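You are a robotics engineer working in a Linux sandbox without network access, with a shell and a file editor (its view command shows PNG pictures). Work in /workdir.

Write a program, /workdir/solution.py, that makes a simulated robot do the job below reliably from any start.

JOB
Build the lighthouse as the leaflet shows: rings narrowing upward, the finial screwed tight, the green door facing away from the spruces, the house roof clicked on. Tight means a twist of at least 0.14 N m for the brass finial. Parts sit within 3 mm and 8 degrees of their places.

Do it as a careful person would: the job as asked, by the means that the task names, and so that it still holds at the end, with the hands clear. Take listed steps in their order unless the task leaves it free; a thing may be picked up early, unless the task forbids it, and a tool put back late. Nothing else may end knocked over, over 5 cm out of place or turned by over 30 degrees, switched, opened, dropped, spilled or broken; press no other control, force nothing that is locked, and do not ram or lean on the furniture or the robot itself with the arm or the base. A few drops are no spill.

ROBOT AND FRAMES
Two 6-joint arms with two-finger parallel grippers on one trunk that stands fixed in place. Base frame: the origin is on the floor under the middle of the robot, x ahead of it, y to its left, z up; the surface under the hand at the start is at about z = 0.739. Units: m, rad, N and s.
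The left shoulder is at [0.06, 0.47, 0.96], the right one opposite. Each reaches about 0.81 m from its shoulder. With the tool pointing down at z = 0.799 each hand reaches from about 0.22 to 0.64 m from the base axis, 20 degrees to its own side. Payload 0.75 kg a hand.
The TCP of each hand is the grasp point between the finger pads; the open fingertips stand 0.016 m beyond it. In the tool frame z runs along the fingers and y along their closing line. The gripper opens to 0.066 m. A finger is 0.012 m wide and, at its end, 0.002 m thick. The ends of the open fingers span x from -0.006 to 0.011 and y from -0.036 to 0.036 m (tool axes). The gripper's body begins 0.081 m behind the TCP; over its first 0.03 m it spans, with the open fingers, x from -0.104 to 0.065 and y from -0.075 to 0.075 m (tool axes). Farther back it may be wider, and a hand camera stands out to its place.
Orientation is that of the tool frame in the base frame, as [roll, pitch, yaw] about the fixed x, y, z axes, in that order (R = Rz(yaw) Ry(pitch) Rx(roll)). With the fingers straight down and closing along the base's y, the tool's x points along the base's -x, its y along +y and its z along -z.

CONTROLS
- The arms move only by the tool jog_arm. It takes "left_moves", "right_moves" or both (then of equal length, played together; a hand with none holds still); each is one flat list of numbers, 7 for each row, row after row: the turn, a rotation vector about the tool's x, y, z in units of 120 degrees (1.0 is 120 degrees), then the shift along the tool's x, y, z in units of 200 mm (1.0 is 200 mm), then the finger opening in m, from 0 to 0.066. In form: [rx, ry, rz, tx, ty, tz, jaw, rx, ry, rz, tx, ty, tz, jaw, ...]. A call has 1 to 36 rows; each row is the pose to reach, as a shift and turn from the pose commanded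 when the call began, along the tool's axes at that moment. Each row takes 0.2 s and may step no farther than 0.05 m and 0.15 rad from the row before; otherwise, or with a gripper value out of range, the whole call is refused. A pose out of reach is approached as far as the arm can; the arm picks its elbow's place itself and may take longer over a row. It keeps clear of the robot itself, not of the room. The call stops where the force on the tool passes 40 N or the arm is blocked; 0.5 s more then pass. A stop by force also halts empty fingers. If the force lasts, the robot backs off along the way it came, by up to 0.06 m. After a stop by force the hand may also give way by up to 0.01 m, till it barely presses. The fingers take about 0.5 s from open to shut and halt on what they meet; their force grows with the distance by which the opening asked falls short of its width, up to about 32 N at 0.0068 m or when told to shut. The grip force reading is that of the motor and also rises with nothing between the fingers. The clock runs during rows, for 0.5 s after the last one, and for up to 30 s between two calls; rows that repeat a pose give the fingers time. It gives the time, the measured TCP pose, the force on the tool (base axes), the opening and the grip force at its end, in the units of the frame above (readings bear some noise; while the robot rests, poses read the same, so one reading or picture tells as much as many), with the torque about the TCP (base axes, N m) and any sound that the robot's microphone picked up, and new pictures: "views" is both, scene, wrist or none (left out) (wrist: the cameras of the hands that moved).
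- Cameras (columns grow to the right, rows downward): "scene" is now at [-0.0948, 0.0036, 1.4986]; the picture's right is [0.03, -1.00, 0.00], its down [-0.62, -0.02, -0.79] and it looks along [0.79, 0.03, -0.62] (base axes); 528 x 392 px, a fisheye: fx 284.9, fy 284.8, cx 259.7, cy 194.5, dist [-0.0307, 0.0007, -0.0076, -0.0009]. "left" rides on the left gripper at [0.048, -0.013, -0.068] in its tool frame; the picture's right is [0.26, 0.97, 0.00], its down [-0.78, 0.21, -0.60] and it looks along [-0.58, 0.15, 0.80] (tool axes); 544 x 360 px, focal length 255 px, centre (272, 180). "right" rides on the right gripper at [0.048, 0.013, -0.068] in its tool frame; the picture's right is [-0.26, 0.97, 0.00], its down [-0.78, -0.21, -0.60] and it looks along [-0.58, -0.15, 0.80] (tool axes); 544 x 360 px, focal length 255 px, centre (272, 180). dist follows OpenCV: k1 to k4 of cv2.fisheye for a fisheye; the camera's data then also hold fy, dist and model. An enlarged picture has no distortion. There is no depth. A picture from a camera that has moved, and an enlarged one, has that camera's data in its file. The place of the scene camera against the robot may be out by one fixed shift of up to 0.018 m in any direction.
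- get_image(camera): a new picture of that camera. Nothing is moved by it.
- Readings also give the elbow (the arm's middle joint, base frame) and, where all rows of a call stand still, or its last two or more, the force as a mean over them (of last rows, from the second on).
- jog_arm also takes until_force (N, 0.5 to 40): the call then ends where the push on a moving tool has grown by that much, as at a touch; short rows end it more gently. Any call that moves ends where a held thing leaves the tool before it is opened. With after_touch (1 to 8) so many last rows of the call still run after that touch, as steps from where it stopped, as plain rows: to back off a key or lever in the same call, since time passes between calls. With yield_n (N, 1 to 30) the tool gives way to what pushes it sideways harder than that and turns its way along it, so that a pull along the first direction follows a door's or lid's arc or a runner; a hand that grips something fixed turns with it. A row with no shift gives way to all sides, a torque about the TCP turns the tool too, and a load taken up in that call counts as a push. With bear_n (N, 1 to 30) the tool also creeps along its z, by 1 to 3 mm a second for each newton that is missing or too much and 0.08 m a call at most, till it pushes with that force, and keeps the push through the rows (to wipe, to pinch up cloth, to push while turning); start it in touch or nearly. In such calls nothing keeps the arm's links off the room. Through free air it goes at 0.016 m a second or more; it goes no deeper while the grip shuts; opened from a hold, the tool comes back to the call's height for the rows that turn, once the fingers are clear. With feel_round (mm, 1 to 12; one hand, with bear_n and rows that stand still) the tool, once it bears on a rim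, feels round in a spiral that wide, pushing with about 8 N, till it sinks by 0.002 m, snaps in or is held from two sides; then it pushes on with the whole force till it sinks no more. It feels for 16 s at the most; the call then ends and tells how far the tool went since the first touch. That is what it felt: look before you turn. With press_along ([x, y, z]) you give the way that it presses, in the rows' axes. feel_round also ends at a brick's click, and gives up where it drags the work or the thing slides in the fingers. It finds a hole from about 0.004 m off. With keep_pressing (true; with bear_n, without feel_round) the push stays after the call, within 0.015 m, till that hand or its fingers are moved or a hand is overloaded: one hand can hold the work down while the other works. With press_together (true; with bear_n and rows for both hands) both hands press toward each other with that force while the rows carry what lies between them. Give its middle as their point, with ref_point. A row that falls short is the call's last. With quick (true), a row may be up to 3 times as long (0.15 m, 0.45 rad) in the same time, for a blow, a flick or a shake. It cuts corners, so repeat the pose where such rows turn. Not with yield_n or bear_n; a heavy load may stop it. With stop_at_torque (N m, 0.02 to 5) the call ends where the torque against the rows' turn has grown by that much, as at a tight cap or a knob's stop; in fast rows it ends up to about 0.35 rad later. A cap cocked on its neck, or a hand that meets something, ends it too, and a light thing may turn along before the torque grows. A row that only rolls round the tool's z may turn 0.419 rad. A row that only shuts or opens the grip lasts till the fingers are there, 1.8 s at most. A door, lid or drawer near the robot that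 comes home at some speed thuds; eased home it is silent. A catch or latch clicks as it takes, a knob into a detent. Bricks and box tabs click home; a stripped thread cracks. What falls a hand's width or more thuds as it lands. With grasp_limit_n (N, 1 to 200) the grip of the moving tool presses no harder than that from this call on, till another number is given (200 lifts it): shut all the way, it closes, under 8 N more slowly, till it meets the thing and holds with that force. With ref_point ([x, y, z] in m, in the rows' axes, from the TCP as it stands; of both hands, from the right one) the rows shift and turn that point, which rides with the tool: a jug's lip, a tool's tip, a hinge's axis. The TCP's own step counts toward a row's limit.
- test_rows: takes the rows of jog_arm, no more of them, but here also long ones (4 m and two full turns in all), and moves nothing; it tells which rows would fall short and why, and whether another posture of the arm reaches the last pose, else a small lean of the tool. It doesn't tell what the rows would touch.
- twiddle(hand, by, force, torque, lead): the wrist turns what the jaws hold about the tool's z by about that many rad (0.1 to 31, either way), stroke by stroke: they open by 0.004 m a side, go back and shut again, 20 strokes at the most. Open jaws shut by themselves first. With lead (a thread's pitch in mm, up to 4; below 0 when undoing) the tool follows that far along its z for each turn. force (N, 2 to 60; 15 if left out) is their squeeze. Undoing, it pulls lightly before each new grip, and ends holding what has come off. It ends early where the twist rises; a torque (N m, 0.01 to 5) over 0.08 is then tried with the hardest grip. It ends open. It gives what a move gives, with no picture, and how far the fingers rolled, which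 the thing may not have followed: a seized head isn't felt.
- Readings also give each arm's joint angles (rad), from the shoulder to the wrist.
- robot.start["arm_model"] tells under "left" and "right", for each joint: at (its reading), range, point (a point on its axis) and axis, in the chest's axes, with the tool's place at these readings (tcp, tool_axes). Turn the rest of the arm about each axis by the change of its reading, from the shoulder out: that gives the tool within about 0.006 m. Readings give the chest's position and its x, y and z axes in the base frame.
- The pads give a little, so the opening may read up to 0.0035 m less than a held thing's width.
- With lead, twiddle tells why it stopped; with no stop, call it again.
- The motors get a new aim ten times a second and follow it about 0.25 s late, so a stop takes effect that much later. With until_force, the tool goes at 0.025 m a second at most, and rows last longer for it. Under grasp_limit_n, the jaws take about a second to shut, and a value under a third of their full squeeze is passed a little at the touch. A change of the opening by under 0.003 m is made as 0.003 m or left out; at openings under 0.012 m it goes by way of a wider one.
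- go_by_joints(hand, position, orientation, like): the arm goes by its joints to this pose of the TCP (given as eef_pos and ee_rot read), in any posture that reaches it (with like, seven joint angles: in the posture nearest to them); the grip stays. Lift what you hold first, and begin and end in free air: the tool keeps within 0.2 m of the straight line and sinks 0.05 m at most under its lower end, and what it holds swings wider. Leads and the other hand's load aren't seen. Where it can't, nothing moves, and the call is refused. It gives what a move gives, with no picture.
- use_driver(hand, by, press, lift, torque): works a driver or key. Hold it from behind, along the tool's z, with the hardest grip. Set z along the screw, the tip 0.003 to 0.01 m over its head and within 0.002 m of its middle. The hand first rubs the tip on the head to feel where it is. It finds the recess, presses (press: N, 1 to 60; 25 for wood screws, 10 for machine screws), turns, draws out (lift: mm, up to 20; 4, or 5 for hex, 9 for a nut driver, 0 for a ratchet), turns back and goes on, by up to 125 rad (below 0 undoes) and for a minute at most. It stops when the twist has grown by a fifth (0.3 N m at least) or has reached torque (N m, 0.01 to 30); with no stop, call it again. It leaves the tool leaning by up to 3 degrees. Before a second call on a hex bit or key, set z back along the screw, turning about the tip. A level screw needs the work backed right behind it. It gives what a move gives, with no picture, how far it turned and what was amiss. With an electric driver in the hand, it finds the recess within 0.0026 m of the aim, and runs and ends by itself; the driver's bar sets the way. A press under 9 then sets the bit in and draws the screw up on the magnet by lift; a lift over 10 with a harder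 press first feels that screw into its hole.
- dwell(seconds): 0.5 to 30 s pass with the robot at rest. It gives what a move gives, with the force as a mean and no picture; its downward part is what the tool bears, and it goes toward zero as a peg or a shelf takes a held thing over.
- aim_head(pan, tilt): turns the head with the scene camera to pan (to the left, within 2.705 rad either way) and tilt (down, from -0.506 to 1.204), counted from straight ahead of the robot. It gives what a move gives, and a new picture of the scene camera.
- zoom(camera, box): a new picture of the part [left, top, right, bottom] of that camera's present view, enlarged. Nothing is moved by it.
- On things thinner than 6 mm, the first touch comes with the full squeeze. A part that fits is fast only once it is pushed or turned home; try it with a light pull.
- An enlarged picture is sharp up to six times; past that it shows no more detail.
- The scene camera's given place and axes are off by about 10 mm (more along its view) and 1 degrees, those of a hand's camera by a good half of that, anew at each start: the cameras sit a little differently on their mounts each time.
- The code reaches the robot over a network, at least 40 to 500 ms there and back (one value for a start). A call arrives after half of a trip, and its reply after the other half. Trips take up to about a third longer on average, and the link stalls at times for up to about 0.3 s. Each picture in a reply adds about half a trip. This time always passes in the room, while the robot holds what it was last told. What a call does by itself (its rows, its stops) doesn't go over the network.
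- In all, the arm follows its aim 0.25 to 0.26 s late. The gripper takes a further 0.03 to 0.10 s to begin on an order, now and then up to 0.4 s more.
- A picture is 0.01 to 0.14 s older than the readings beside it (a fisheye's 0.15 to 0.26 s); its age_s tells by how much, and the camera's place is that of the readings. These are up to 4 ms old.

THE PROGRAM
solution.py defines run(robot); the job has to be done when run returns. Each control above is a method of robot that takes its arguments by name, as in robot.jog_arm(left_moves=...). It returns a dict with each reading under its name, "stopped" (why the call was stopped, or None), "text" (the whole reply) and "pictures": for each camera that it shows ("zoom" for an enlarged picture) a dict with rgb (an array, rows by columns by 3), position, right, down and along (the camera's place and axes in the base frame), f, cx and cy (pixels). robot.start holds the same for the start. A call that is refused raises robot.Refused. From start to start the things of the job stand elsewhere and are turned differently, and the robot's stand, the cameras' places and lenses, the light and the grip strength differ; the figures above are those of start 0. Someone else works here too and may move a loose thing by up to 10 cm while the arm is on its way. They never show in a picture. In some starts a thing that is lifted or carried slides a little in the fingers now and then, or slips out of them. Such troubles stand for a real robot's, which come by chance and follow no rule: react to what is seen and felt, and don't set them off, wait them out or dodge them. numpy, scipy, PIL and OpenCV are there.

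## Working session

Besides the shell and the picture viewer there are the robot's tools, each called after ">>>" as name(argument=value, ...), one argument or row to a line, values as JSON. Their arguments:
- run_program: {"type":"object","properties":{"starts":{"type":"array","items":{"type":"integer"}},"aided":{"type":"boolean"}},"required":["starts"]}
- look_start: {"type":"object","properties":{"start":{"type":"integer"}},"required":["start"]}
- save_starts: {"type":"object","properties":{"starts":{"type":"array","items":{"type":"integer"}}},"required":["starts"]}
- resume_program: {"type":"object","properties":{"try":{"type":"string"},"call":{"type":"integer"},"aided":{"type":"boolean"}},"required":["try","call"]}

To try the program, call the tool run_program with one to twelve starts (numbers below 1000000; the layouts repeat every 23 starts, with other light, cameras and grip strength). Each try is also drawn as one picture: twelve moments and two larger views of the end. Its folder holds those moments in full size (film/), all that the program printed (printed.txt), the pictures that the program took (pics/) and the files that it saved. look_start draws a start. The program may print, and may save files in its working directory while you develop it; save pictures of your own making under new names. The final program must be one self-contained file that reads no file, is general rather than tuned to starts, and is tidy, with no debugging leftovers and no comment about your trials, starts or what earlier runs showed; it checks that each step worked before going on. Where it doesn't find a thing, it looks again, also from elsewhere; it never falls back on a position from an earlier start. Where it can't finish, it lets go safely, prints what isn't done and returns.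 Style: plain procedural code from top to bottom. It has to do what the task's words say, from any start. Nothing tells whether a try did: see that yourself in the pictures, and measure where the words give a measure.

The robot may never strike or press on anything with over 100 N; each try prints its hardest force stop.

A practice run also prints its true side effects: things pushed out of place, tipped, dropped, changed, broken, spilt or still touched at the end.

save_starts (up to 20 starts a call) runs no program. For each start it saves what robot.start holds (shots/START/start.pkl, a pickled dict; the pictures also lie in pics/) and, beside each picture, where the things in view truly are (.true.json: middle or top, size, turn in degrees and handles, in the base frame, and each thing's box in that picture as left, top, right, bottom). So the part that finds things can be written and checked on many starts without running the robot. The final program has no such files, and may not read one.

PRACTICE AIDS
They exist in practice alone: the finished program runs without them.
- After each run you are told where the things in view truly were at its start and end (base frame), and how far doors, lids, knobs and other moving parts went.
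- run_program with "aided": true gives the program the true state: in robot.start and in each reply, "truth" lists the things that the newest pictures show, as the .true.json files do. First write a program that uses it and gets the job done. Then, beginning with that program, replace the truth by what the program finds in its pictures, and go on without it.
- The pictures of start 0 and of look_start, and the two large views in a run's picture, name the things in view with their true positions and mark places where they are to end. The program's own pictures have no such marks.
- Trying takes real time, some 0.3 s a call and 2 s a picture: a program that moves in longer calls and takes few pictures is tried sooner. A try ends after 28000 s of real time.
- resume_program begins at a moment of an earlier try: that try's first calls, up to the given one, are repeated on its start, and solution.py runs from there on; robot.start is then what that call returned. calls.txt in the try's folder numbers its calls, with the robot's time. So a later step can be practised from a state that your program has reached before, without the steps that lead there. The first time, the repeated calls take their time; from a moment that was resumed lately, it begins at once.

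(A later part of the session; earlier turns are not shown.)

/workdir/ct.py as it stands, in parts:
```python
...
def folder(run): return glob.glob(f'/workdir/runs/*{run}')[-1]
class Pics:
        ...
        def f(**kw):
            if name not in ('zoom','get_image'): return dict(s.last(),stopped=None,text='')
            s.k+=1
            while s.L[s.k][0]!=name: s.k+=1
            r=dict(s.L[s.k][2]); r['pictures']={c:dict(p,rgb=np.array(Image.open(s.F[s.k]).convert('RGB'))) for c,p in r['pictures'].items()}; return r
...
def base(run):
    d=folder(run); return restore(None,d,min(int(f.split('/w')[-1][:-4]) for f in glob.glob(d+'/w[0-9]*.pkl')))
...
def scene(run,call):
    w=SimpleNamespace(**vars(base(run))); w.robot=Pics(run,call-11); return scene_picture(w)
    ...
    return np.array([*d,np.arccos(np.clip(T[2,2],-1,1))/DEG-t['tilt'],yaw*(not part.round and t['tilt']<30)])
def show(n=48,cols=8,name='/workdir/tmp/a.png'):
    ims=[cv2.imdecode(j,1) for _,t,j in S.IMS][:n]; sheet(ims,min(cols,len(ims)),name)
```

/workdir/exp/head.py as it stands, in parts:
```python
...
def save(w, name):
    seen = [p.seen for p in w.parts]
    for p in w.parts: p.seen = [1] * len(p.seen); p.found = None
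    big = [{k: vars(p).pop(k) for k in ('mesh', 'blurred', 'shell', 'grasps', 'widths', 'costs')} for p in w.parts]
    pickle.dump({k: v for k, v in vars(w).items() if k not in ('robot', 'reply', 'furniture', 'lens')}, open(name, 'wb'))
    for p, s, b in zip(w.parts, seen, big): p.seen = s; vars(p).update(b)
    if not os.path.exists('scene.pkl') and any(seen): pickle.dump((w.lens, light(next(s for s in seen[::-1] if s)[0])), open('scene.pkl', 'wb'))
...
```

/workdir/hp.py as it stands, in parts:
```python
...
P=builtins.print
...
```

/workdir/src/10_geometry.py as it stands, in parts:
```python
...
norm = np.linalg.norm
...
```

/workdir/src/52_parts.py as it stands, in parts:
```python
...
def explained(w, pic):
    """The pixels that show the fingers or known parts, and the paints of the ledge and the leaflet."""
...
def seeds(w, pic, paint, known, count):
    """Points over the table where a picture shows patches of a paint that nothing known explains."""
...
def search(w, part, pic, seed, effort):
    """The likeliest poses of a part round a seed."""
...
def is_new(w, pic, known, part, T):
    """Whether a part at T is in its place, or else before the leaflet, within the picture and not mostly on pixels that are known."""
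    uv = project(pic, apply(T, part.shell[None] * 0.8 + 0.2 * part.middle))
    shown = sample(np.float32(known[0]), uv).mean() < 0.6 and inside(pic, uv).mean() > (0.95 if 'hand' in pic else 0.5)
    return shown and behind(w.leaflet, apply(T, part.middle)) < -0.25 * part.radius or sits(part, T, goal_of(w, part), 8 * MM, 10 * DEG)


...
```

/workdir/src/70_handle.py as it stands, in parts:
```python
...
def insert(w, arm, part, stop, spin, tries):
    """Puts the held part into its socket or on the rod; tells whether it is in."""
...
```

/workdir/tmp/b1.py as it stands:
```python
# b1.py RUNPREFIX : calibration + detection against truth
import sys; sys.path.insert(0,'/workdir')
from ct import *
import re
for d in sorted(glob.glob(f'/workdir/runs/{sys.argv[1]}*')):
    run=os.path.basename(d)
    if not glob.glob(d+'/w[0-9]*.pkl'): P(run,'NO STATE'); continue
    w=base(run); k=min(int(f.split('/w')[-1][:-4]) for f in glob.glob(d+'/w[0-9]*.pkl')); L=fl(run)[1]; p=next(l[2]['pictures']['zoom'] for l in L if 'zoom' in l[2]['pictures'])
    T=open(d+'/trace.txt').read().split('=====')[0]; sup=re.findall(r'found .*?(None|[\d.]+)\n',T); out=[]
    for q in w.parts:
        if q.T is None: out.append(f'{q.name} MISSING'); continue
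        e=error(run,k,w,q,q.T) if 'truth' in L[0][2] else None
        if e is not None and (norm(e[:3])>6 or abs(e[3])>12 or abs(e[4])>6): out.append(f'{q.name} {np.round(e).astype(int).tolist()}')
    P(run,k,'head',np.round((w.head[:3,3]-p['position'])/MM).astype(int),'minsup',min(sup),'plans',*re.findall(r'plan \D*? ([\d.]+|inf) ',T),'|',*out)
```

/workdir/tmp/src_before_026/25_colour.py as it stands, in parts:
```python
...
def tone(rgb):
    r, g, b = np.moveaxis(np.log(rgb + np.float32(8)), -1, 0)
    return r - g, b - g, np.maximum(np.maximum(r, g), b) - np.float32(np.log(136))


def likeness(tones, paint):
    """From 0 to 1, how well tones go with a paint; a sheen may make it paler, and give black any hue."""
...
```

```bash
cd /workdir && cat exp/head.py; cat src/55_calibrate.py | sed -n 85,126p; cat src/80_tow.py
```

```text
import pickle, time, os, sys, traceback, builtins
cv2.setNumThreads(1)
np.set_printoptions(linewidth=200, suppress=True, precision=1)
CAP = [1500, 4200, 2]; LOG = []; TR = open('trace.txt', 'a', buffering=1) if os.getcwd() != '/workdir' else None; T0 = time.time(); SHORT = []
def tr(*a): builtins.print(len(LOG) - 1, *a, file=TR)
def print(*a): tr('PRINT', *a); SHORT.append(f'{len(LOG) - 1} ' + ' '.join(map(str, a))[:70])
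def extra(r):
    return ' | '.join(l for l in r['text'].split('\n') if not l.startswith(('time_s', 'left_', 'right_', 'left joints', 'right joints', 'chest', 'head pan', 'taken', 'stops so')) and 'times; it has' not in l)
class Logged:
    def __init__(s, robot):
        s.r = robot; s.start = robot.start; s.Refused = robot.Refused; LOG.append(('start', {}, s.slim(robot.start), 0))
    def slim(s, r):
        r = dict(r); r['pictures'] = {c: {k: v for k, v in p.items() if k != 'rgb'} for c, p in r.get('pictures', {}).items()}; return r
    def __getattr__(s, name):
        def f(**kw):
            t = time.time()
            if len(LOG) > CAP[0] or t - T0 > CAP[1] or sum('NOT DONE' in x for x in SHORT) >= CAP[2]: raise SystemError('cap')
            try: r = getattr(s.r, name)(**kw)
            except s.Refused as e: LOG.append((name, kw, dict(text='REFUSED ' + str(e), pictures={}), 0)); tr('REFUSED', name, e); raise
            LOG.append((name, kw, s.slim(r), time.time() - t))
            if extra(r): tr('   ~', name, extra(r)[:300])
            return r
        return f
def light(pic): return {k: (np.uint8(np.clip(v, 0, 255)) if k == 'rgb' else v) for k, v in pic.items() if isinstance(k, str) and k != 'tone'}
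def save(w, name):
    seen = [p.seen for p in w.parts]
    for p in w.parts: p.seen = [1] * len(p.seen); p.found = None
    big = [{k: vars(p).pop(k) for k in ('mesh', 'blurred', 'shell', 'grasps', 'widths', 'costs')} for p in w.parts]
    pickle.dump({k: v for k, v in vars(w).items() if k not in ('robot', 'reply', 'furniture', 'lens')}, open(name, 'wb'))
    for p, s, b in zip(w.parts, seen, big): p.seen = s; vars(p).update(b)
    if not os.path.exists('scene.pkl') and any(seen): pickle.dump((w.lens, light(next(s for s in seen[::-1] if s)[0])), open('scene.pkl', 'wb'))
def restore(robot, folder, call):
    w = SimpleNamespace(**pickle.load(open(f'{folder}/w{call}.pkl', 'rb')), robot=robot); vars(w).setdefault('turns', 0); w.furniture = furniture(w)
    w.lens, scene = pickle.load(open(f'{folder}/scene.pkl', 'rb')); scene['rgb'] = np.float32(scene['rgb']); fresh = new_kit(w.size)
    for p in w.parts:
        q = next(q for q in fresh if q.name == p.name and norm(q.seat[:2] - p.seat[:2]) < .005)
        vars(p).update({k: v for k, v in vars(q).items() if k not in ('T', 'seen', 'base', 'done')}); p.seen = [scene] * len(p.seen[:1])
    if robot: note(w, robot.start if 'left_eef_pos' in robot.start else robot.dwell(seconds=0.5))
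    return w
def auto(robot):
    import glob; now = robot.dwell(seconds=0.5)
    for d in sorted(glob.glob('/workdir/runs/0[1-9]*') + glob.glob('/workdir/runs/[1-9]*'))[::-1]:
        if os.path.exists(d + '/scene.pkl') and os.path.exists(d + '/log.pkl'):
            L = pickle.load(open(d + '/log.pkl', 'rb'))
            for k in sorted(int(f.split('/w')[-1][:-4]) for f in glob.glob(d + '/w[0-9]*.pkl')):
                r = next(l[2] for l in L[k::-1] + [(0, 0, now)] if 'time_s' in l[2])
                if -1 < now['time_s'] - r['time_s'] < 40 and r is not now and all(norm(np.subtract(r[h + '_eef_pos'], now[h + '_eef_pos'])) < .002 for h in HANDS): tr('restored', d, k); return restore(robot, d, k)
IMS = []
def shot(sights, text):
    for pic in {id(s['pic']): s['pic'] for s in sights}.values():
        S = [s for s in sights if s['pic'] is pic]; uv = np.concatenate([s['line']['uv'] for s in S]); size = 240
        if len(uv): c = (uv.min(0) + uv.max(0)) / 2; half = (uv.max(0) - uv.min(0)).max() / 2 + 20
        else: c = np.array(pic['rgb'].shape[1::-1]) / 2; half = c[0]
        k = size / 2 / half; A = np.array([[k, 0, size / 2 - k * c[0]], [0, k, size / 2 - k * c[1]]])
        im = cv2.warpAffine(pic['rgb'], A, (size, size), flags=cv2.INTER_LINEAR).clip(0, 255).astype(np.uint8)
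        for s in S:
            for p, hh in zip(s['line']['uv'], s['hit']):
                q = A @ [*p, 1]; cv2.circle(im, (int(q[0] * 16), int(q[1] * 16)), 9, (0, 255, 255) if hh > 0.5 else (255, 0, 255), -1, cv2.LINE_AA, 4)
        cv2.putText(im, f'{len(LOG) - 1} {text}', (3, 14), 0, 0.42, (255, 255, 0), 1, cv2.LINE_AA); IMS.append((len(LOG) - 1, text, cv2.imencode('.jpg', im)[1]))
def diff(T, U, at=0 * Z): return f'{(apply(T, at) - apply(U, at)) / MM} {turn_vector(T @ inv(U)) / DEG}'
def wrap(name, before=None, after=None):
    f = globals()[name]
    def g(*a, **k):
        b = before(*a, **k) if before else None; r = f(*a, **k)
        if after: after(r, b, *a, **k)
        return r
    globals()[name] = g
def _mount(w, part): tr('=====', part.name, f'{time.time() - T0:.0f}s'); save(w, f'w{len(LOG) - 1}.pkl'); return len(LOG)
wrap('mount', _mount, lambda r, b, w, part: None if part.done else print('NOT DONE', part.name))
def _plan(r, b, w, part):
    d = ''
    for choice, a, b in r[1]:
        h, k, A = leg_of(part, a, choice); B = leg_of(part, b, choice)[2]; d += f' g{k // 528}.{k % 6}{h[0]}{np.arccos(np.clip(-A[2, 2], -1, 1)) / DEG * np.sign(A[2, 0]):.0f}>{np.arccos(np.clip(-B[2, 2], -1, 1)) / DEG * np.sign(B[2, 0]):.0f}' + ('R' if b.seat is None else f'G{(b.T - goal_of(w, part))[2, 3] / MM:.0f}' if b.seat is part else 'H')
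    tr('plan', part.name, f'{r[0]:.1f}', d)
wrap('plan', None, _plan)
def _refine(r, b, w, part, pics, T):
    if 'hand' in pics[-1]: tr('inspect', diff(r.T, T, part.middle), f'{r.support:.2f} tilt {np.arccos(min(r.T[2, 2], 1)) / DEG:.0f}'); shot(r.sights[-1:], f'insp {r.support:.2f}')
wrap('refine', None, _refine)
wrap('find_parts', lambda w, *a: [p for p in w.parts if p.T is None], lambda r, b, w, *a: [(tr('found', p.name, None if p.T is None else f'{p.T[:3, 3] / MM} tilt {np.arccos(min(p.T[2, 2], 1)) / DEG:.0f} {p.found.support:.2f}'), p.T is None or shot(p.found.sights, 'found ' + p.name)) for p in b])
wrap('grip', None, lambda r, b, w, arm, jaw, *a: tr('grip', jaw, a, f'gap {arm.gap / MM:.1f}', 'off', (inv(links(arm.hand, arm.aim)[0]) @ arm.tcp)[:3, 3] / MM, 'F', arm.force))
wrap('look_in_hand', lambda w, arm, *a: arm.held, lambda r, b, w, arm, part, pic: (tr('inhand', diff(arm.held, b, part.middle), f'{r.support:.2f}'), shot(r.sights, f'hand {r.support:.2f}')))
wrap('look_at_seat', None, lambda r, b, w, arm, *a: (tr('seat', diff(r.change, np.eye(4), arm.tcp[:3, 3]), [(len(s['hit']), round(float(s['support']), 2)) for s in r.sights]), shot(r.sights, 'seat')))
REF = [np.eye(4)]
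def _enter(w, arm, *a): REF[0] = next(x for x in a if isinstance(x, np.ndarray)); tr('enter q', np.round(arm.q, 2).tolist(), f'give {give_of(arm) / MM:.2f}')
wrap('enter', _enter); wrap('set_down', _enter)
wrap('approach', None, lambda r, b, w, arm, T, h: tr('  appr', (arm.tcp - REF[0])[:3, 3] / MM, 'aim', (T - REF[0])[:2, 3] / MM, 'rot', turn_vector(arm.tcp @ inv(T)) / DEG, 'F', arm.force))
wrap('onward', None, lambda r, b, w, arm, s, *a: tr('  on', np.round(np.sum(s, 0)[2] / MM, 1), (arm.tcp - REF[0])[:3, 3] / MM, 'lag', round((arm.tcp - links(arm.hand, arm.aim)[0])[2, 3] / MM, 1), 'F', arm.force))
wrap('sits', None, lambda r, b, part, T, goal, *a: norm((T - goal)[:3, 3]) < .04 and tr('sits', r, diff(T, goal, part.middle)))
wrap('watch_ledge', None, lambda r, b, w: r > .7 * MM and (print if r > 3 * MM else tr)(f'ledge moved {r / MM:.1f}'))
wrap('confirm', None, lambda r, b, w, arm, part: (tr('confirm', part.done, [round(float(s['support']), 2) for s in r.sights]), shot(r.sights, f'conf {part.done}'), part.done or print('unconfirmed', part.name)))
wrap('calibrate', None, lambda r, b, w, *a: tr('calibrated', w.size, w.table, *[a.flaws * 1e3 for a in w.arms.values()]))
def state(w, arm, text): tr(text, (arm.tcp - links(arm.hand, arm.aim)[0])[:3, 3] / MM, 'rot', turn_vector(arm.tcp @ inv(links(arm.hand, arm.aim)[0])) / DEG, 'F', arm.force, 'M', np.round(arm.torque, 2).tolist(), f'roll {-arm.torque @ arm.tcp[:3, 2]:.3f} gap {arm.gap / MM:.1f} grip', w.reply[arm.hand + '_grip_force'])
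wrap('swing', None, lambda r, b, w, arm, axis, angle, *a, **k: state(w, arm, f'  swing {angle / DEG:.0f}'))
wrap('let_go', lambda w, arm, *a: state(w, arm, 'let go'))
wrap('straddle', None, lambda r, b, w, arm, part, T: tr('straddle', (r - part.T[:3, 3]) / MM, 'in tool', apply(inv(arm.tcp), r) / MM))
wrap('press_for', None, lambda r, b, w, part: (REF.__setitem__(0, r[1]), tr('press', r[0].hand, f'lean {np.arccos(min(-r[1][2, 2], 1)) / DEG:.0f}', np.round(joints_for(r[0].hand, r[1]), 2).tolist())))
wrap('drive', None, lambda r, b, w, arm, *a, **k: sys._getframe(2).f_code.co_name == 'press_on' and tr('  push', (arm.tcp - REF[0])[:3, 3] / MM, 'F', arm.force, f'gap {arm.gap / MM:.1f}'))
wrap('stroke_for', None, lambda r, b, w, part: tr('stroke', r[0].hand, f'lean {np.arccos(-r[1][2, 2]) / DEG:.0f} angle {r[2] / DEG:.0f}', np.round(joints_for(r[0].hand, r[1]), 2).tolist()))
def _tow(r, b, w):
    if r:
        A, B = links(r[0].hand, r[1][[3, -1]])[0]; TOW[:] = [B @ inv(A) @ w.ledge]; tr('tow', r[0].hand, diff(B, A), f'over {overreach(w, w.ledge):.2f}>{overreach(w, TOW[0]):.2f}')
def _tow0(w):
    if TOW: tr('towed off by', diff(w.ledge, TOW.pop(), np.array([*ROD, 0]) * MM), [round(float(norm((goal_of(w, w.parts[-1])[:3, 3] - SHOULDER[h])[:2])), 3) for h in HANDS])
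TOW = []; wrap('tow_for', _tow0, _tow)
wrap('is_caught', None, lambda r, b, w, arm: tr('caught', r, truth(w, 'finial')))
def truth(w, name): return [(t['centre'], t['yaw'], t['tilt']) for t in w.reply.get('truth', []) if name in t['name']]
wrap('stroke', None, lambda r, b, w, arm, *a: tr('twist', r, f'turns {w.turns:.1f} {time.time() - T0:.0f}s'))
wrap('tighten', lambda w, part: (tr('saved'), save(w, f'w{len(LOG) - 1}.pkl')))
CASES = []
def snap(name):
    def f(w, *a):
        part = next(x for x in a if hasattr(x, 'seat') and hasattr(x, 'mesh')); arm = next((x.hand for x in a if hasattr(x, 'flaws')), None)
        CASES.append(dict(name=name, call=len(LOG) - 1, part=[p is part for p in w.parts].index(True), hand=arm, ledge=w.ledge, mats=list(w.mats),
                          parts=[dict(T=p.T, done=p.done, fast=p.fast, missed=list(p.missed), seen=[s.get('call') for s in p.seen]) for p in w.parts],
                          held={h: x.held for h, x in w.arms.items()}))
    wrap(name, f)
for _n in ('inspect', 'look_in_hand', 'confirm', 'locate', 'take'): snap(_n)
wrap('scene_picture', None, lambda r, b, *a: r.update(call=len(LOG) - 1))
def guarded(body):
    def run(robot):
        global T0; T0 = time.time()
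        try: body(Logged(robot))
        except Exception: tr(traceback.format_exc()); SHORT.append(traceback.format_exc()[-500:])
        pickle.dump(LOG, open('log.pkl', 'wb')); pickle.dump(IMS, open('ims.pkl', 'wb')); pickle.dump(CASES, open('cases.pkl', 'wb')); TR.flush()
        builtins.print(f'{len(LOG)} calls {time.time() - T0:.0f}s;', '; '.join(SHORT)[-900:])
    return run
run = guarded(run)
    """Pictures of the ledge and of the arm's own mat, from postures that differ as much as they can, well away from the rod."""
    berth = lathe([(0, 0), (100, 0), (100, ROD_TOP), (0, ROD_TOP)], BRASS, ROD)
    room = cKDTree(np.concatenate([w.furniture, apply(w.ledge, shell(berth['V'], 5 * MM))]))
    shots = []
    for T, count in ((w.ledge, 8), (w.mats[HANDS.index(arm.hand)], 4)):
        options = np.concatenate([view_poses(w, room, arm, T[:3, 3], distance, 0.045) for distance in (0.24, 0.31, 0.38)])
        chosen = [options[0]]
        while len(chosen) < count:
            chosen.append(options[norm((options[:, None] - chosen) * [3, 2, 2, 1, 1, 0.5], axis=2).min(1).argmax()])
        for q in sorted(chosen, key=lambda q: q[5], reverse=bool(shots)):
            travel(w, arm, q, room)
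            shots.append(hand_picture(w, arm))
    park(w, arm)
    return shots


def get_bearings(w):
    """Surveys the table and calibrates both arms against it."""
    for arm in w.arms.values():
        park(w, arm)
    w.robot.aim_head(pan=0.0, tilt=0.9)
    note(w, w.robot.dwell(seconds=1.0))
    scene, rounds = find_furniture(w, survey(w)), []
    for arm in w.arms.values():
        shots = look_round(w, arm)
        while watch_ledge(w) > 3 * MM:
            scene = find_furniture(w, survey(w))
            shots = look_round(w, arm)
        find_mount(arm, shots)
        gain = np.median([stone_gain(pic, inv(pic['camera']) @ w.ledge) for pic in shots[:8]], axis=0)
        arm.gain = arm.gain * gain / gain[1]
        rounds.append((w.ledge, [scene, *(dict(pic, rgb=pic['rgb'] * np.float32(gain / gain[1])) for pic in shots)]))
    calibrate(w, rounds)
    scene = scene_picture(w)
    w.leaflet = find_leaflet(scene, w.ledge)
    w.tabletop = find_tabletop(scene, w.leaflet)
    w.furniture = furniture(w)
    w.parts = new_kit(w.size)
    find_parts(w, scene)
    w.parts[:6] = hardest_first(w, w.parts[:6])


# ---------------------------------------------------------------- drawing the ledge within reach

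SWAY = 0.0145  # m2; how a ledge that is pulled by its rod shares its motion between sliding and turning


def towed(w, pull):
    """The poses through which the ledge trails when its rod is pulled along the table."""
    poses = [w.ledge]
    for _ in range(10):
        rod = apply(poses[-1], np.array([*ROD, 0]) * MM)
        yaw = np.cross(rod - poses[-1][:3, 3], pull / 10)[2] / SWAY
        poses.append(pose(about(2, yaw), rod + pull / 10) @ shifted(poses[-1], -rod))
    return poses


def overreach(w, ledge):
    """A cost for the places that lie far from the hand nearest to their part, and for a rod over which no hand can point straight down."""
    cost = 0
    for part in w.parts:
        if not part.done:
            spans = [norm((apply(ledge, part.seat / w.size) - SHOULDER[hand])[:2]) for hand in HANDS]
            own = min(spans) if part.T is None else spans[int(part.T[1, 3] < 0)]
            cost += np.clip(own - 0.63, 0, 0.08) + 10 * max(min(spans) - (0.525 if part.name == 'finial' else 0.67), 0)
    return cost


def tracks_for(w, fixed, loose):
    """The tracks of the ledge, past fixed and loose things, that are worth their trouble; the best first."""
    stay, tracks = overreach(w, w.ledge) - 0.25, []
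    for x, y in itertools.product(np.arange(-0.3, 0.05, 0.015), np.arange(-0.15, 0.16, 0.015)):
        if np.hypot(x, y) < stay:
            track = towed(w, np.array([x, y, 0]))
            cost = overreach(w, track[-1]) + np.hypot(x, y) + 30 * max(0.255 - apply(track[-1], LEDGE['V'])[:, 0].min(), 0)
            for points, weight in ((fixed, 100), (loose, 20)):
                if cost < stay:
                    free = [outside(LEDGE_RIM, apply(inv(T), points)).min() for T in track]
                    cost += weight * max(0, *(np.minimum(free[0] + np.linspace(0, 0.015, len(free)), 0.018) - free))
            tracks += [(cost, track)] * bool(cost < stay)
    return [track for _, track in sorted(tracks, key=lambda pair: pair[0])]


def tow_for(w):
    """An arm, and its joint angles along the way, to draw the ledge nearer by the foot of the rod or the rings on it."""
    fixed = np.concatenate([np.linspace(*w.leaflet), *(apply(T, shell(PAD['V'], 0.01)) for T in w.mats)])
    loose = np.concatenate([w.leaflet, *(apply(part.T, part.shell[::10]) for part in w.parts if part.T is not None and not rides(w, part))])
    height, heading, lean, roll = np.array(list(itertools.product((43, 64, 85), range(0, 360, 15), (53, 60, 68, 76), (0, 180)))).T
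    holds = tool((np.array([*ROD, DECK]) + np.outer(height, Z)) * MM * w.size, heading * DEG, lean * DEG, roll * DEG)
    tracks = tracks_for(w, fixed, loose)
    for track in tracks[::len(tracks) // 20 + 1]:
        room, around, best = obstacles(w), cKDTree(np.concatenate([fixed, loose])), (0,)
        tools = scaled(np.array(track), 1 / w.size) @ holds[:, None]
        for arm in w.arms.values():
            paths = joints_for(arm.hand, np.concatenate([way_in(tools[:, 0], 0)[:, 3:0:-1], tools], 1))
            for path, worth in zip(paths, np.minimum(leeway(paths).min(1), 0.25) / height):
                if worth > best[0]:
                    free = min(clearance(w, room, arm.hand, path[:4], WIDE).min(), clearance(w, around, arm.hand, path, WIDE).min() - 4 * MM)
                    best = max(best, (worth * np.clip(free / (8 * MM) - 0.3, 0, 1), arm, path), key=lambda option: option[0])
        if best[0] > 0:
            return best[1:]


def fetch_ledge(w):
    """Slides the ledge to where the hands can work on it, unless it is there."""
    for _ in range(4):
        tow = tow_for(w)
        if not tow:
            break
        arm, path = tow
        park(w, other_arm(w, arm))
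        arm.jaw = arm.release = WIDE
        travel(w, arm, path[0])
        if watch_ledge(w) < 3 * MM:
            reach_in(w, arm, links(arm.hand, path[3])[0])
            grip(w, arm, 0.0)
            if arm.gap > 5 * MM:
                taken, aim = arm.tcp, links(arm.hand, path[-1])[0]
                drive(w, arm, path[3:], 0.008)
                onward(w, arm, [(aim - arm.tcp)[:3, 3] * [0.8, 0.8, 0]], 0.004)
                place_ledge(w, level_nudge(w.ledge, difference(arm.tcp @ inv(taken) @ w.ledge, w.ledge)[[0, 1, 5]]))
            let_go(w, arm, WIDE)
        park(w, arm)
        watch_ledge(w)
        review(w, scene_picture(w))
```

>>> run_program(
  starts=[18],
  aided=true,
)

```text
start 18: the program ran to its end; ended at 184 s after 85 calls; force stops 0; side effects: none; picture: runs/029_start18/film.png
truly, at the start (base frame, m): granite ledge middle [0.484, -0.01, 0.84], turned -77.0 degrees; tower plinth middle [0.396, 0.155, 0.755], turned -167.0 degrees; large red ring middle [0.416, 0.287, 0.761], turned -6.0 degrees; large white ring middle [0.36, 0.401, 0.755], turned -26.0 degrees; medium red ring middle [0.55, 0.225, 0.761], turned -167.0 degrees; medium white ring middle [0.328, 0.293, 0.744], turned -82.0 degrees; small red ring middle [0.631, 0.348, 0.744], turned -83.0 degrees; small white ring middle [0.483, 0.18, 0.761], turned 36.0 degrees; railed gallery middle [0.475, 0.365, 0.76], turned -83.0 degrees; amber lens middle [0.404, -0.246, 0.745], turned -6.0 degrees; lantern window middle [0.388, -0.409, 0.747], turned 9.0 degrees; lantern dome middle [0.543, 0.304, 0.76], turned 156.0 degrees; keeper house middle [0.499, -0.282, 0.768], turned 69.0 degrees; brick chimney middle [0.363, -0.307, 0.75], turned 32.0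 degrees; oil shed middle [0.63, -0.393, 0.768], turned -11.0 degrees; toy spruce middle [0.552, -0.138, 0.751], turned -7.0 degrees
truly, at the end (base frame, m): granite ledge middle [0.484, -0.01, 0.84], turned -77.0 degrees; tower plinth middle [0.396, 0.155, 0.755], turned -167.0 degrees; large red ring middle [0.416, 0.287, 0.761], turned -6.0 degrees; large white ring middle [0.36, 0.401, 0.755], turned -26.0 degrees; medium red ring middle [0.55, 0.225, 0.761], turned -167.0 degrees; medium white ring middle [0.328, 0.293, 0.744], turned -82.0 degrees; small red ring middle [0.631, 0.348, 0.744], turned -83.0 degrees; small white ring middle [0.483, 0.18, 0.761], turned 36.0 degrees; railed gallery middle [0.475, 0.365, 0.76], turned -83.0 degrees; amber lens middle [0.404, -0.246, 0.745], turned -6.0 degrees; lantern window middle [0.388, -0.409, 0.747], turned 9.0 degrees; lantern dome middle [0.543, 0.304, 0.76], turned 156.0 degrees; keeper house middle [0.499, -0.282, 0.768], turned 69.0 degrees; oil shed middle [0.63, -0.393, 0.768], turned -11.0 degrees; toy spruce middle [0.552, -0.138, 0.751], turned -7.0 degrees; toy spruce middle [0.429, -0.134, 0.745], turned 38.0 degrees
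86 calls 181s;
```

```bash
cd /workdir && python3 tmp/b1.py 028 2>&1 | cut -c1-420; python3 tmp/b1.py 029 | cut -c1-400; cat tmp/sc.py; python3 tmp/sc.py 028_start13 85
```

```text
028_start12 84 head [  3 -12  -1] minsup 0.80 plans 14.7 1.2 1.8 2.6 4.6 3.8 |
028_start13 86 head [ -1 -13 -17] minsup 0.76 plans 2.0 1.8 1.0 0.7 0.8 1.0 | medium red ring MISSING small red ring MISSING
028_start14 86 head [-11  -6   7] minsup 0.59 plans 5.3 1.1 1.2 6.7 2.7 3.6 | spruce [-5, 1, 5, 1, 0] lens [1, 0, 0, -180, 0]
028_start15 85 head [ 7 -4 -8] minsup 0.81 plans 1.1 1.6 3.0 1.7 3.4 4.0 |
028_start16 85 head [11 11 -3] minsup 0.72 plans 1.5 2.8 4.8 3.0 7.1 1.5 | plinth [1, 0, -2, 176, 0]
028_start17 86 head [3 2 2] minsup 0.77 plans 7.2 1.4 0.8 1.0 1.7 4.2 |
028_start18 NO STATE
028_start19 85 head [-19 -11 -11] minsup 0.77 plans 2.4 0.9 1.0 0.6 1.2 2.1 |
028_start20 86 head [-4 -2  3] minsup 0.79 plans 1.9 2.8 1.4 0.9 1.0 2.0 | shed [6, 0, -1, 0, 1] large white ring [-7, 1, 1, -1, 0] small red ring [-4, 5, 1, -1, 0]
028_start21 84 head [  5   1 -12] minsup 0.80 plans 2.2 5.1 1.7 8.0 1.4 2.4 |
028_start22 85 head [  7 -10   2] minsup 0.80 plans 1.1 4.6 inf inf inf 1.9 | house [0, 0, 0, 0, 180]
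029_start18 85 head [ 2  1 -4] minsup 0.82 plans 1.3 1.8 inf 4.1 0.9 0.9 |
import sys; sys.path.insert(0,'/workdir')
from ct import *
pic=scene(sys.argv[1],int(sys.argv[2])); Image.fromarray(np.uint8(pic['rgb'].clip(0,255))).resize((1600,576)).save('/workdir/tmp/b.png')
```

View /workdir/tmp/b.png

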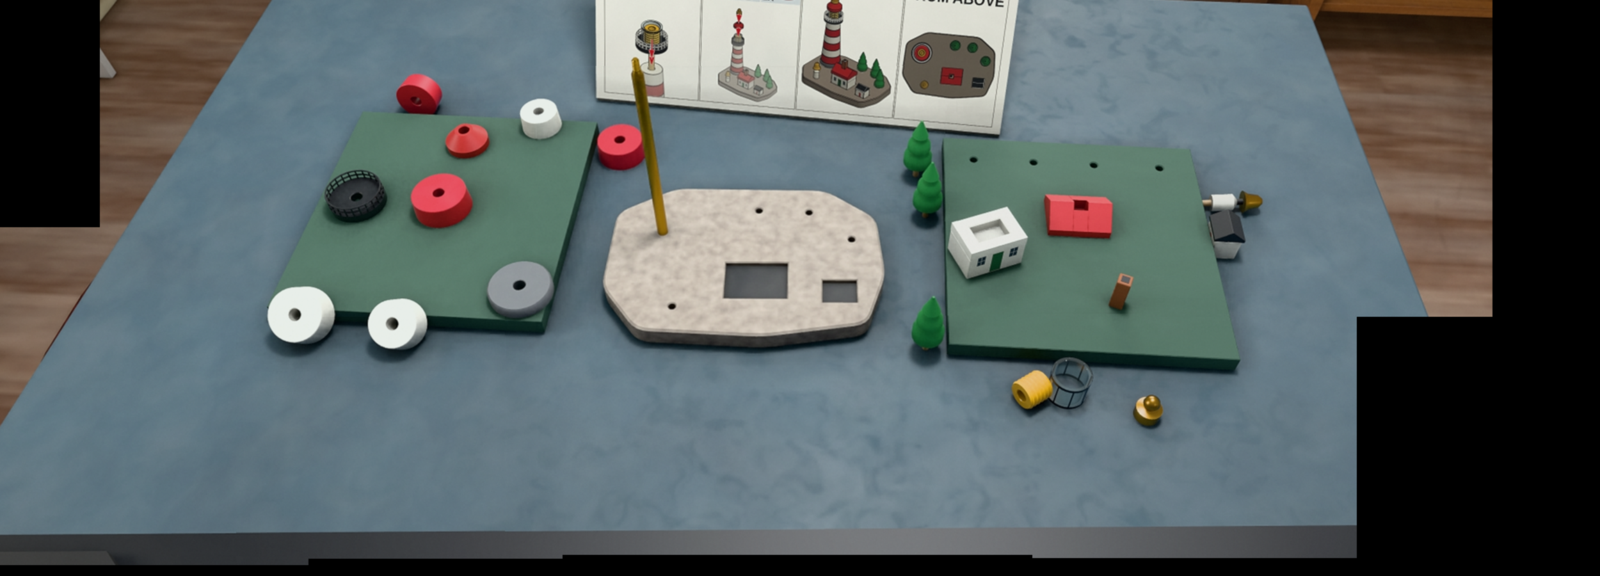

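```bash
cd /workdir && cat src/50_survey.py; grep -n "def behind" -A8 src/*.py; grep -n "def leaflet_mesh" -A8 src/*.py
```

```text
# ---------------------------------------------------------------- the view from the head


def mosaic(tiles, f=1600, size=(2500, 900)):
    """One picture, evenly exposed, out of enlarged pictures that share an axis."""
    rgb, cover = np.zeros(size[::-1] + (3,), np.float32), np.zeros(size[::-1], bool)
    cx, cy = size[0] / 2, size[1] / 2
    for tile in tiles:
        k = f / tile['f']
        A = np.array([[k, 0, cx - 0.5 - k * (tile['cx'] - 0.5)], [0, k, cy - 0.5 - k * (tile['cy'] - 0.5)]])
        part = cv2.warpAffine(tile['rgb'], A, size, flags=cv2.INTER_CUBIC, borderMode=cv2.BORDER_REPLICATE)
        new = cv2.warpAffine(np.full(tile['rgb'].shape[:2], 255, np.uint8), A, size) == 255
        both = new & cover
        gain = np.median((rgb[both] + 1) / (part[both] + 1.0)) if both.any() else 1.0
        rgb[new & ~cover] = part[new & ~cover] * gain
        cover |= new
    return {**tiles[0], 'rgb': rgb, 'f': f, 'cx': cx, 'cy': cy}


def project(pic, points):
    return pixels(pic, apply(inv(pic['camera']), points))


def on_level(pic, uv, z):
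    """Where the rays through pixels meet the level z."""
    rays = np.insert((uv - pic['centre']) / pic['f'], 2, 1, -1) @ pic['camera'][:3, :3].T
    return pic['camera'][:3, 3] + rays * (z - pic['camera'][2, 3]) / rays[..., 2:]


def on_ray(T, camera, z):
    """T moved along its line of sight to the level z."""
    ray = (T - camera)[:3, 3]
    return shifted(T, ray * (z - T[2, 3]) / ray[2])


def top_view(pic, z, cell=3 * MM):
    """The picture laid out on the level z, with x down its rows, and the point of each pixel."""
    points = np.stack(np.meshgrid(np.arange(0.2, 0.85, cell), np.arange(-0.65, 0.65, cell), z, indexing='ij'), -1)[:, :, 0]
    return sample(cv2.blur(pic['rgb'], (3, 3)), project(pic, points)), points


def paint_map(pic, mesh, T, canvas=None):
    """The paint that a mesh at T shows at each pixel; 255 where it shows none."""
    canvas = np.full(pic['rgb'].shape[:2], 255, np.uint8) if canvas is None else canvas
    V = apply(T, mesh['V'])
    front = np.flatnonzero(((mesh['N'] @ T[:3, :3].T) * V[mesh['F'][:, 0]]).sum(1) < 0)
    corners = np.int32(np.clip(pixels(pic, V), -1e4, 1e4) * 16)[mesh['F']]
    for face in front:
        cv2.fillConvexPoly(canvas, corners[face], int(mesh['paint'][face]), cv2.LINE_8, 4)
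    return canvas


def stone_gain(pic, T):
    """The gains that give the ledge, seen at T, its usual colour."""
    return STONE_COLOUR / np.median(pic['rgb'][paint_map(pic, LEDGE, T) == STONE], axis=0)


def find_flat(shown, points, mesh, weights):
    """Rough pose of a flat thing in a top view, from the weight that each of its paints has in shown."""
    above = dict(rgb=np.zeros((129, 129, 3)), f=100 / (3 * MM), centre=np.array([64, 64]))
    shown = np.pad(np.float32(shown), 64)
    best = (-np.inf,)
    for yaw in np.arange(0, 360, 3) * DEG:
        T = scaled(pose(about(2, yaw)), USUAL_SIZE)
        paints = paint_map(above, mesh, pose(np.array([Y, X, -Z]), 100 * Z) @ T)
        around = cv2.dilate(np.uint8(paints != 255), np.ones((7, 7)))
        pattern = np.select([paints == paint for paint in weights], list(weights.values()), -1.0 * around)
        _, score, _, (column, row) = cv2.minMaxLoc(cv2.matchTemplate(shown, np.float32(pattern), cv2.TM_CCORR))
        if score > best[0]:
            best = score, shifted(T, points[row, column])
    return best[1]


def find_ledge(pic, table):
    view, points = top_view(pic, table + DECK * MM)
    pale = np.log(view.min(2) + 8)
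    pale = np.clip((pale - np.median(pale)) / 0.25 - 1, -1, 1)
    return find_flat(pale, points - Z * DECK * MM, LEDGE, {STONE: 1, SHADE: -4})


def find_mats(pic, ledge):
    """Rough poses of the green mats to the left and to the right of the ledge."""
    view, points = top_view(pic, ledge[2, 3] + MAT_THICKNESS * MM)
    green = 2 * likeness(tone(view), MAT) - 1
    return [scaled(find_flat(green * (side * (points[..., 1] - ledge[1, 3]) > 0), points - Z * MAT_THICKNESS * MM, PAD, {MAT: 1}),
                   ledge[2, 2] / USUAL_SIZE) for side in (1, -1)]


def find_leaflet(pic, ledge):
    """The ends of the line on which the leaflet stands: the near edge of the large white patch behind the ledge."""
    red, blue, light = tone(pic['rgb'])
    white = (light > 0.1) & (np.abs(red) < 0.09) & (np.abs(blue + 0.03) < 0.09)
    white &= cv2.erode(paint_map(pic, LEDGE, inv(pic['camera']) @ ledge), np.ones((15, 15))) == 255
    _, labels, stats, _ = cv2.connectedComponentsWithStats(cv2.morphologyEx(np.uint8(white), cv2.MORPH_CLOSE, np.ones((3, 61))))
    card = labels == 1 + stats[1:, cv2.CC_STAT_AREA].argmax()
    columns = np.flatnonzero(card.any(0))
    foot = on_level(pic, np.stack([columns, len(card) - card[::-1, columns].argmax(0)], 1), ledge[2, 3])
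    slope, offset = siegelslopes(foot[::4, 0], foot[::4, 1])
    y = foot[np.abs(foot[:, 0] - offset - slope * foot[:, 1]) < 0.08, 1]
    return np.array([[offset + slope * end, end, ledge[2, 3]] for end in (y.min(), y.max())])


def behind(leaflet, points):
    """How far points lie behind the line on which the leaflet stands; below zero also beside the leaflet."""
    a, b = leaflet
    return np.where((a[1] < points[..., 1]) & (points[..., 1] < b[1]), np.cross(points - a, unit(b - a))[..., 2], -1)


def find_tabletop(pic, leaflet):
    """The pixels of a top view that lie over the table and not behind the leaflet."""
    view, points = top_view(pic, leaflet[0, 2] + 0.025)
    red, blue, light = tone(view)
    alike = np.uint8(np.hypot(red - np.median(red), blue - np.median(blue)) + (light < -1.5) < 0.15)
    top = cv2.fillConvexPoly(0 * alike, cv2.convexHull(cv2.findNonZero(cv2.erode(alike, np.ones((7, 7))))), 1) > 0
    return top & (behind(leaflet, points) < 0.02)


def zoom(w, u, v, half=43):
    """An enlarged picture of the scene camera round the direction (u, v, 1), which its fisheye bends."""
    lens = w.lens
    off_axis = max(np.hypot(u, v), 1e-9)
    angle = np.arctan(off_axis)
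    bent = angle * np.polyval([*lens['dist'][::-1], 1], angle ** 2) / off_axis * lens['f']
    half = half / (1 + u * u) * lens['f'] / 285
    centre = np.clip([lens['cx'] + bent * u, lens['cy'] + bent * v], half, np.array(lens['rgb'].shape[1::-1]) - half)
    return w.robot.zoom(camera='scene', box=[int(edge) for edge in (*centre - half, *centre + half)])['pictures']['zoom']


def survey(w):
    """A detailed picture of the whole table."""
    far, near = (0, -0.25, 0.25, -0.5, 0.5), (-0.125, 0.125, -0.375, 0.375, -0.625, 0.625)
    return mosaic([zoom(w, u, -0.125) for u in far] + [zoom(w, u, 0.1) for u in near])


def scene_picture(w, point=None, half=25):
    """What the head sees round a point, or of the whole table."""
    picture = survey(w) if point is None else zoom(w, *pixels(dict(f=1, centre=0), apply(inv(w.head), point)), half)
    return dict(prepare(picture, w.gain), camera=w.head)


def fit_flat(pic, mesh, T, growth=1e-5, stretch=1e-5, others=()):
    """The support that a thing on the table finds near T, and its pose there."""
    sight = dict(pic=pic, mesh=mesh, others=others, place=lambda x: inv(pic['camera']) @ scaled(level_nudge(T, x), 1 + x[3], x[4]))
    x = fit([sight], [0.01, 0.01, 0.05, growth, stretch], (16, 10, 6, 4))[0]
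    return SimpleNamespace(score=sight['support'], T=pic['camera'] @ sight['place'](x))


def best_of(fits):
    return max(fits, key=lambda found: found.score)


def fit_mat(pic, T):
    return fit_flat(pic, PAD, T, 0.004, 0.02)


def rides(w, part):
    """Whether a part is on the ledge."""
    return part.T is not None and outside(LEDGE_RIM, apply(inv(w.ledge) @ part.T, [part.middle]))[0] < 0


def place_ledge(w, T):
    """Notes that the ledge, with the parts on it, is now at T; tells how far it has moved."""
    moved = norm(apply(T - w.ledge, LEDGE['V']), axis=1).max()
    for part in w.parts:
        if rides(w, part):
            part.T, part.seen = T @ inv(w.ledge) @ part.T, part.seen if moved < 2 * MM else []
    w.ledge = T
    w.furniture = furniture(w)
    return moved


def watch_ledge(w):
    """Brings the place of the ledge up to date; tells how far it has moved."""
    def tried(T):
        return fit_flat(pic, LEDGE, T, others=[(part.mesh, inv(w.head) @ T @ inv(w.ledge) @ part.T) for part in riders])

    riders = [part for part in w.parts if rides(w, part)]
    pic = scene_picture(w, w.ledge[:3, 3], 55)
    found = tried(w.ledge)
    if found.score < 0.55:
        pic = scene_picture(w)
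        guesses = sorted((slide(pic, LEDGE, inv(w.head) @ w.ledge @ pose(about(2, yaw)), 0.15, cells=45)
                          for yaw in np.arange(0, 360, 3) * DEG), key=lambda guess: -guess[0])
        found = best_of([found, *(tried(on_ray(w.head @ T, w.head, w.ledge[2, 3])) for _, T in guesses[:8])])
    return place_ledge(w, found.T)


def find_furniture(w, picture):
    """Finds ledge, mats and leaflet as well as the scene camera alone can; returns its picture in true colours."""
    pic = prepare(picture)
    w.head = pic['camera'] = pic['given']
    rough = find_ledge(pic, w.table)
    w.gain = stone_gain(pic, inv(w.head) @ rough)
    pic = dict(prepare(picture, w.gain), camera=w.head)
    w.ledge = fit_flat(pic, LEDGE, rough, 0.04).T
    w.mats = [fit_mat(pic, T).T for T in find_mats(pic, w.ledge)]
    w.leaflet = find_leaflet(pic, w.ledge)
    w.tabletop = find_tabletop(pic, w.leaflet)
    w.furniture = furniture(w)
    return pic


src/50_survey.py:103:def behind(leaflet, points):
src/50_survey.py-104-    """How far points lie behind the line on which the leaflet stands; below zero also beside the leaflet."""
src/50_survey.py-105-    a, b = leaflet
src/50_survey.py-106-    return np.where((a[1] < points[..., 1]) & (points[..., 1] < b[1]), np.cross(points - a, unit(b - a))[..., 2], -1)
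src/50_survey.py-107-
src/50_survey.py-108-
src/50_survey.py-109-def find_tabletop(pic, leaflet):
src/50_survey.py-110-    """The pixels of a top view that lie over the table and not behind the leaflet."""
src/50_survey.py-111-    view, points = top_view(pic, leaflet[0, 2] + 0.025)
src/22_kit.py:27:def leaflet_mesh(a, b):
src/22_kit.py-28-    """The leaflet on its stand, leaning back from the line between a and b."""
src/22_kit.py-29-    back = unit(np.cross(b - a, Z))
src/22_kit.py-30-    ring = np.array([0 * Z, 280 * Z + 150 * back, 170 * back])
src/22_kit.py-31-    return loft([end / MM + ring * k + ring.mean(0) * (1 - k) for end, k in ((a, 0), (a, 1), (b, 1), (b, 0))], SHADE)
src/22_kit.py-32-
src/22_kit.py-33-
src/22_kit.py-34-def fingers_mesh(gap):
src/22_kit.py-35-    sections = [(-66, -25, 30, 6.3, 28), (-57, -25, 32, 6.3, 28), (-42.6, -21.1, 20.7, 5.1, 26.3), (16, -1.3, 8.9, 0, 0.5)]
```

```bash
cd /workdir && cat > tmp/l1.py <<'E'
import sys; sys.path.insert(0,'/workdir')
from ct import *
for d in sorted(glob.glob('/workdir/runs/02[89]*')+glob.glob('/workdir/runs/019*')+glob.glob('/workdir/runs/02[01]*')):
    run=os.path.basename(d)
    if not glob.glob(d+'/w[0-9]*.pkl'): continue
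    w=base(run); P(run,np.round(w.leaflet[:,:2],3).tolist(),round(norm(w.leaflet[0]-w.leaflet[1]),3), round(float(w.tabletop.mean()),2))
E
python3 tmp/l1.py
```

```text
019_start0 [[0.664, -0.299], [0.705, 0.142]] 0.443 0.77
019_start3 [[0.718, -0.2], [0.704, 0.251]] 0.451 0.84
019_start5 [[0.682, -0.191], [0.657, 0.257]] 0.449 0.77
019_start7 [[0.689, -0.303], [0.682, 0.158]] 0.461 0.8
020_start2 [[0.66, -0.224], [0.704, 0.226]] 0.452 0.82
020_start4 [[0.706, -0.184], [0.703, 0.265]] 0.449 0.79
020_start6 [[0.7, -0.223], [0.701, 0.225]] 0.448 0.82
020_start9 [[0.749, -0.134], [0.679, 0.306]] 0.446 0.83
021_start1 [[0.696, -0.202], [0.702, 0.247]] 0.449 0.78
021_start10 [[0.691, -0.136], [0.677, 0.313]] 0.45 0.77
021_start11 [[0.658, -0.238], [0.681, 0.212]] 0.451 0.77
021_start8 [[0.661, -0.385], [0.69, 0.064]] 0.45 0.74
028_start12 [[0.715, -0.198], [0.73, 0.251]] 0.449 0.88
028_start13 [[0.655, -0.248], [0.722, 0.193]] 0.446 0.82
028_start14 [[0.734, -0.177], [0.686, 0.265]] 0.445 0.82
028_start15 [[0.695, -0.259], [0.694, 0.187]] 0.446 0.81
028_start16 [[0.718, -0.196], [0.725, 0.255]] 0.451 0.77
028_start17 [[0.701, -0.269], [0.737, 0.171]] 0.441 0.8
028_start19 [[0.73, -0.164], [0.709, 0.284]] 0.449 0.83
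028_start20 [[0.695, -0.205], [0.734, 0.242]] 0.449 0.81
028_start21 [[0.703, -0.183], [0.693, 0.265]] 0.448 0.8
028_start22 [[0.705, -0.227], [0.735, 0.218]] 0.446 0.79
029_start18 [[0.72, -0.131], [0.625, 0.306]] 0.447 0.77
```

```bash
cd /workdir && cat > tmp/l2.py <<'E'
import sys,resource; sys.path.insert(0,'/workdir')
from ct import *
run=sys.argv[1]; d=folder(run); k=min(int(f.split('/w')[-1][:-4]) for f in glob.glob(d+'/w[0-9]*.pkl'))
w=base(run); pic=scene(run,k); pic['tone']=tone(pic['rgb'])
for uv in eval(sys.argv[2]):
    u,v=[int(c*2500/1600) for c in uv]; P(uv,pic['rgb'][v,u],[round(float(t[v,u]),2) for t in pic['tone']],likeness(tone(pic['rgb'][v,u]),RED))
known=explained(w,pic)
for p in w.parts:
    if p.T is None:
        ss=seeds(w,pic,RED,known,6); P(p.name,np.round(ss,3).tolist())
        for s in ss[:3]:
            for e in (0,2):
                fs=search(w,p,pic,s,e); P(np.round(s,3).tolist(),e,[(round(float(f.support),2),round(float(f.score)*1e3),is_new(w,pic,known,p,f.T)) for f in fs][:4])
P(resource.getrusage(0).ru_maxrss//1024)
E
python3 tmp/l2.py 028_start13 "[(630,140),(425,85),(430,200)]"; grep found runs/028_start13/trace.txt | cut -c1-100
```

```text
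(630, 140) [231.4  79.3  93.8] [1.01, 0.15, 0.57] 0.99940276
(425, 85) [232.2 119.4 129.7] [0.63, 0.08, 0.57] 1.0
(430, 200) [231.8  77.2  91.1] [1.03, 0.15, 0.57] 0.9999386
medium red ring [[0.716, 0.367, 0.758], [0.626, 0.163, 0.758], [0.638, 0.142, 0.758], [0.614, 0.142, 0.758], [0.65, 0.163, 0.758], [0.692, 0.364, 0.758]]
[0.716, 0.367, 0.758] 0 [(0.21, -164, np.True_)]
[0.716, 0.367, 0.758] 2 [(0.3, -87, np.True_), (0.28, -165, np.True_), (0.2, -216, np.True_), (0.11, -249, np.True_)]
[0.626, 0.163, 0.758] 0 [(0.47, -87, np.True_)]
[0.626, 0.163, 0.758] 2 [(0.37, -55, np.True_), (0.38, -49, np.True_), (0.39, -52, np.True_), (0.35, -65, np.True_)]
[0.638, 0.142, 0.758] 0 [(0.47, -88, np.True_)]
[0.638, 0.142, 0.758] 2 [(0.38, -56, np.True_), (0.39, -53, np.True_), (0.36, -55, np.True_), (0.37, -59, np.True_)]
small red ring [[0.716, 0.367, 0.758], [0.626, 0.163, 0.758], [0.638, 0.142, 0.758], [0.614, 0.142, 0.758], [0.65, 0.163, 0.758], [0.692, 0.364, 0.758]]
[0.716, 0.367, 0.758] 0 [(0.26, -127, np.True_)]
[0.716, 0.367, 0.758] 2 [(0.39, -62, np.True_), (0.34, -68, np.True_), (0.26, -145, np.True_), (0.44, -99, np.True_)]
[0.626, 0.163, 0.758] 0 [(0.3, -116, np.True_)]
[0.626, 0.163, 0.758] 2 [(0.4, -35, np.True_), (0.42, -34, np.True_), (0.38, -41, np.True_), (0.38, -52, np.True_)]
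[0.638, 0.142, 0.758] 0 [(0.3, -115, np.True_)]
[0.638, 0.142, 0.758] 2 [(0.39, -45, np.True_), (0.41, -41, np.True_), (0.36, -45, np.True_), (0.37, -44, np.True_)]
335
86 found bell post [ 551.9 -404.6  739.6] tilt 85 0.78
86 found spruce [ 601.5 -138.1  732.5] tilt 0 0.84
86 found spruce [ 546.8 -142.6  732.7] tilt 0 0.76
86 found spruce [ 393.4 -128.7  732.4] tilt 0 0.76
86 found shed [ 503.2 -412.8  732.6] tilt 0 0.82
86 found house [ 481.4 -188.5  750.1] tilt 0 0.91
86 found roof [ 524.  -279.7  750.6] tilt 0 0.89
86 found chimney [ 425.  -296.6  750.1] tilt 0 0.86
86 found plinth [446.7 222.8 749.6] tilt 0 0.93
86 found large red ring [550.3 311.3 749.8] tilt 0 0.94
86 found large white ring [427.5 406.7 746.9] tilt 35 0.84
86 found medium red ring None
86 found medium white ring [417.8 322.8 745. ] tilt 36 0.83
86 found small red ring None
86 found small white ring [660.1 234.4 749.9] tilt 0 0.96
86 found gallery [557.3 392.3 750.4] tilt 0 0.83
86 found lens [ 334.5 -200.6  745.7] tilt 90 0.92
86 found window [ 345.3 -241.4  733.3] tilt 0 0.79
86 found dome [635.2 303.9 749.8] tilt 0 0.95
86 found finial [ 322.7 -304.1  732.4] tilt 0 0.83
```

```bash
cd /workdir && cat > tmp/l3.py <<'E'
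import sys,resource; sys.path.insert(0,'/workdir')
from ct import *
run=sys.argv[1]; d=folder(run); k=min(int(f.split('/w')[-1][:-4]) for f in glob.glob(d+'/w[0-9]*.pkl'))
w=base(run); pic=scene(run,k); pic['tone']=tone(pic['rgb'])
for uv in eval(sys.argv[2]):
    u,v=[int(c*2500/1600) for c in uv]; P(uv,pic['rgb'][v,u],[round(float(t[v,u]),2) for t in pic['tone']],likeness(tone(pic['rgb'][v,u]),RED))
L=likeness(pic['tone'],RED); a=np.uint8(pic['rgb'].clip(0,255))[80:400,500:1100]; b=np.uint8(np.repeat(L[80:400,500:1100,None]*255,3,2))
Image.fromarray(np.hstack([a,b])).save('/workdir/tmp/a.png'); P(w.gain)
E
python3 tmp/l3.py 028_start13 "[(620,160),(610,158),(415,105),(410,95),(440,220),(465,153)]"
```

```text
(620, 160) [105.8   9.3  24.4] [1.88, 0.62, -0.18] 0.0016537633
(610, 158) [108.4  10.3  23. ] [1.85, 0.53, -0.16] 0.0031055044
(415, 105) [106.2  18.4  27.5] [1.46, 0.3, -0.17] 0.052485764
(410, 95) [114.5  15.   20. ] [1.67, 0.2, -0.1] 0.57035273
(440, 220) [107.1  19.3  19.6] [1.44, 0.01, -0.17] 1.0
(465, 153) [123.2  27.6  22.8] [1.31, -0.15, -0.04] 1.0
[0.9 0.9 0.9]
```

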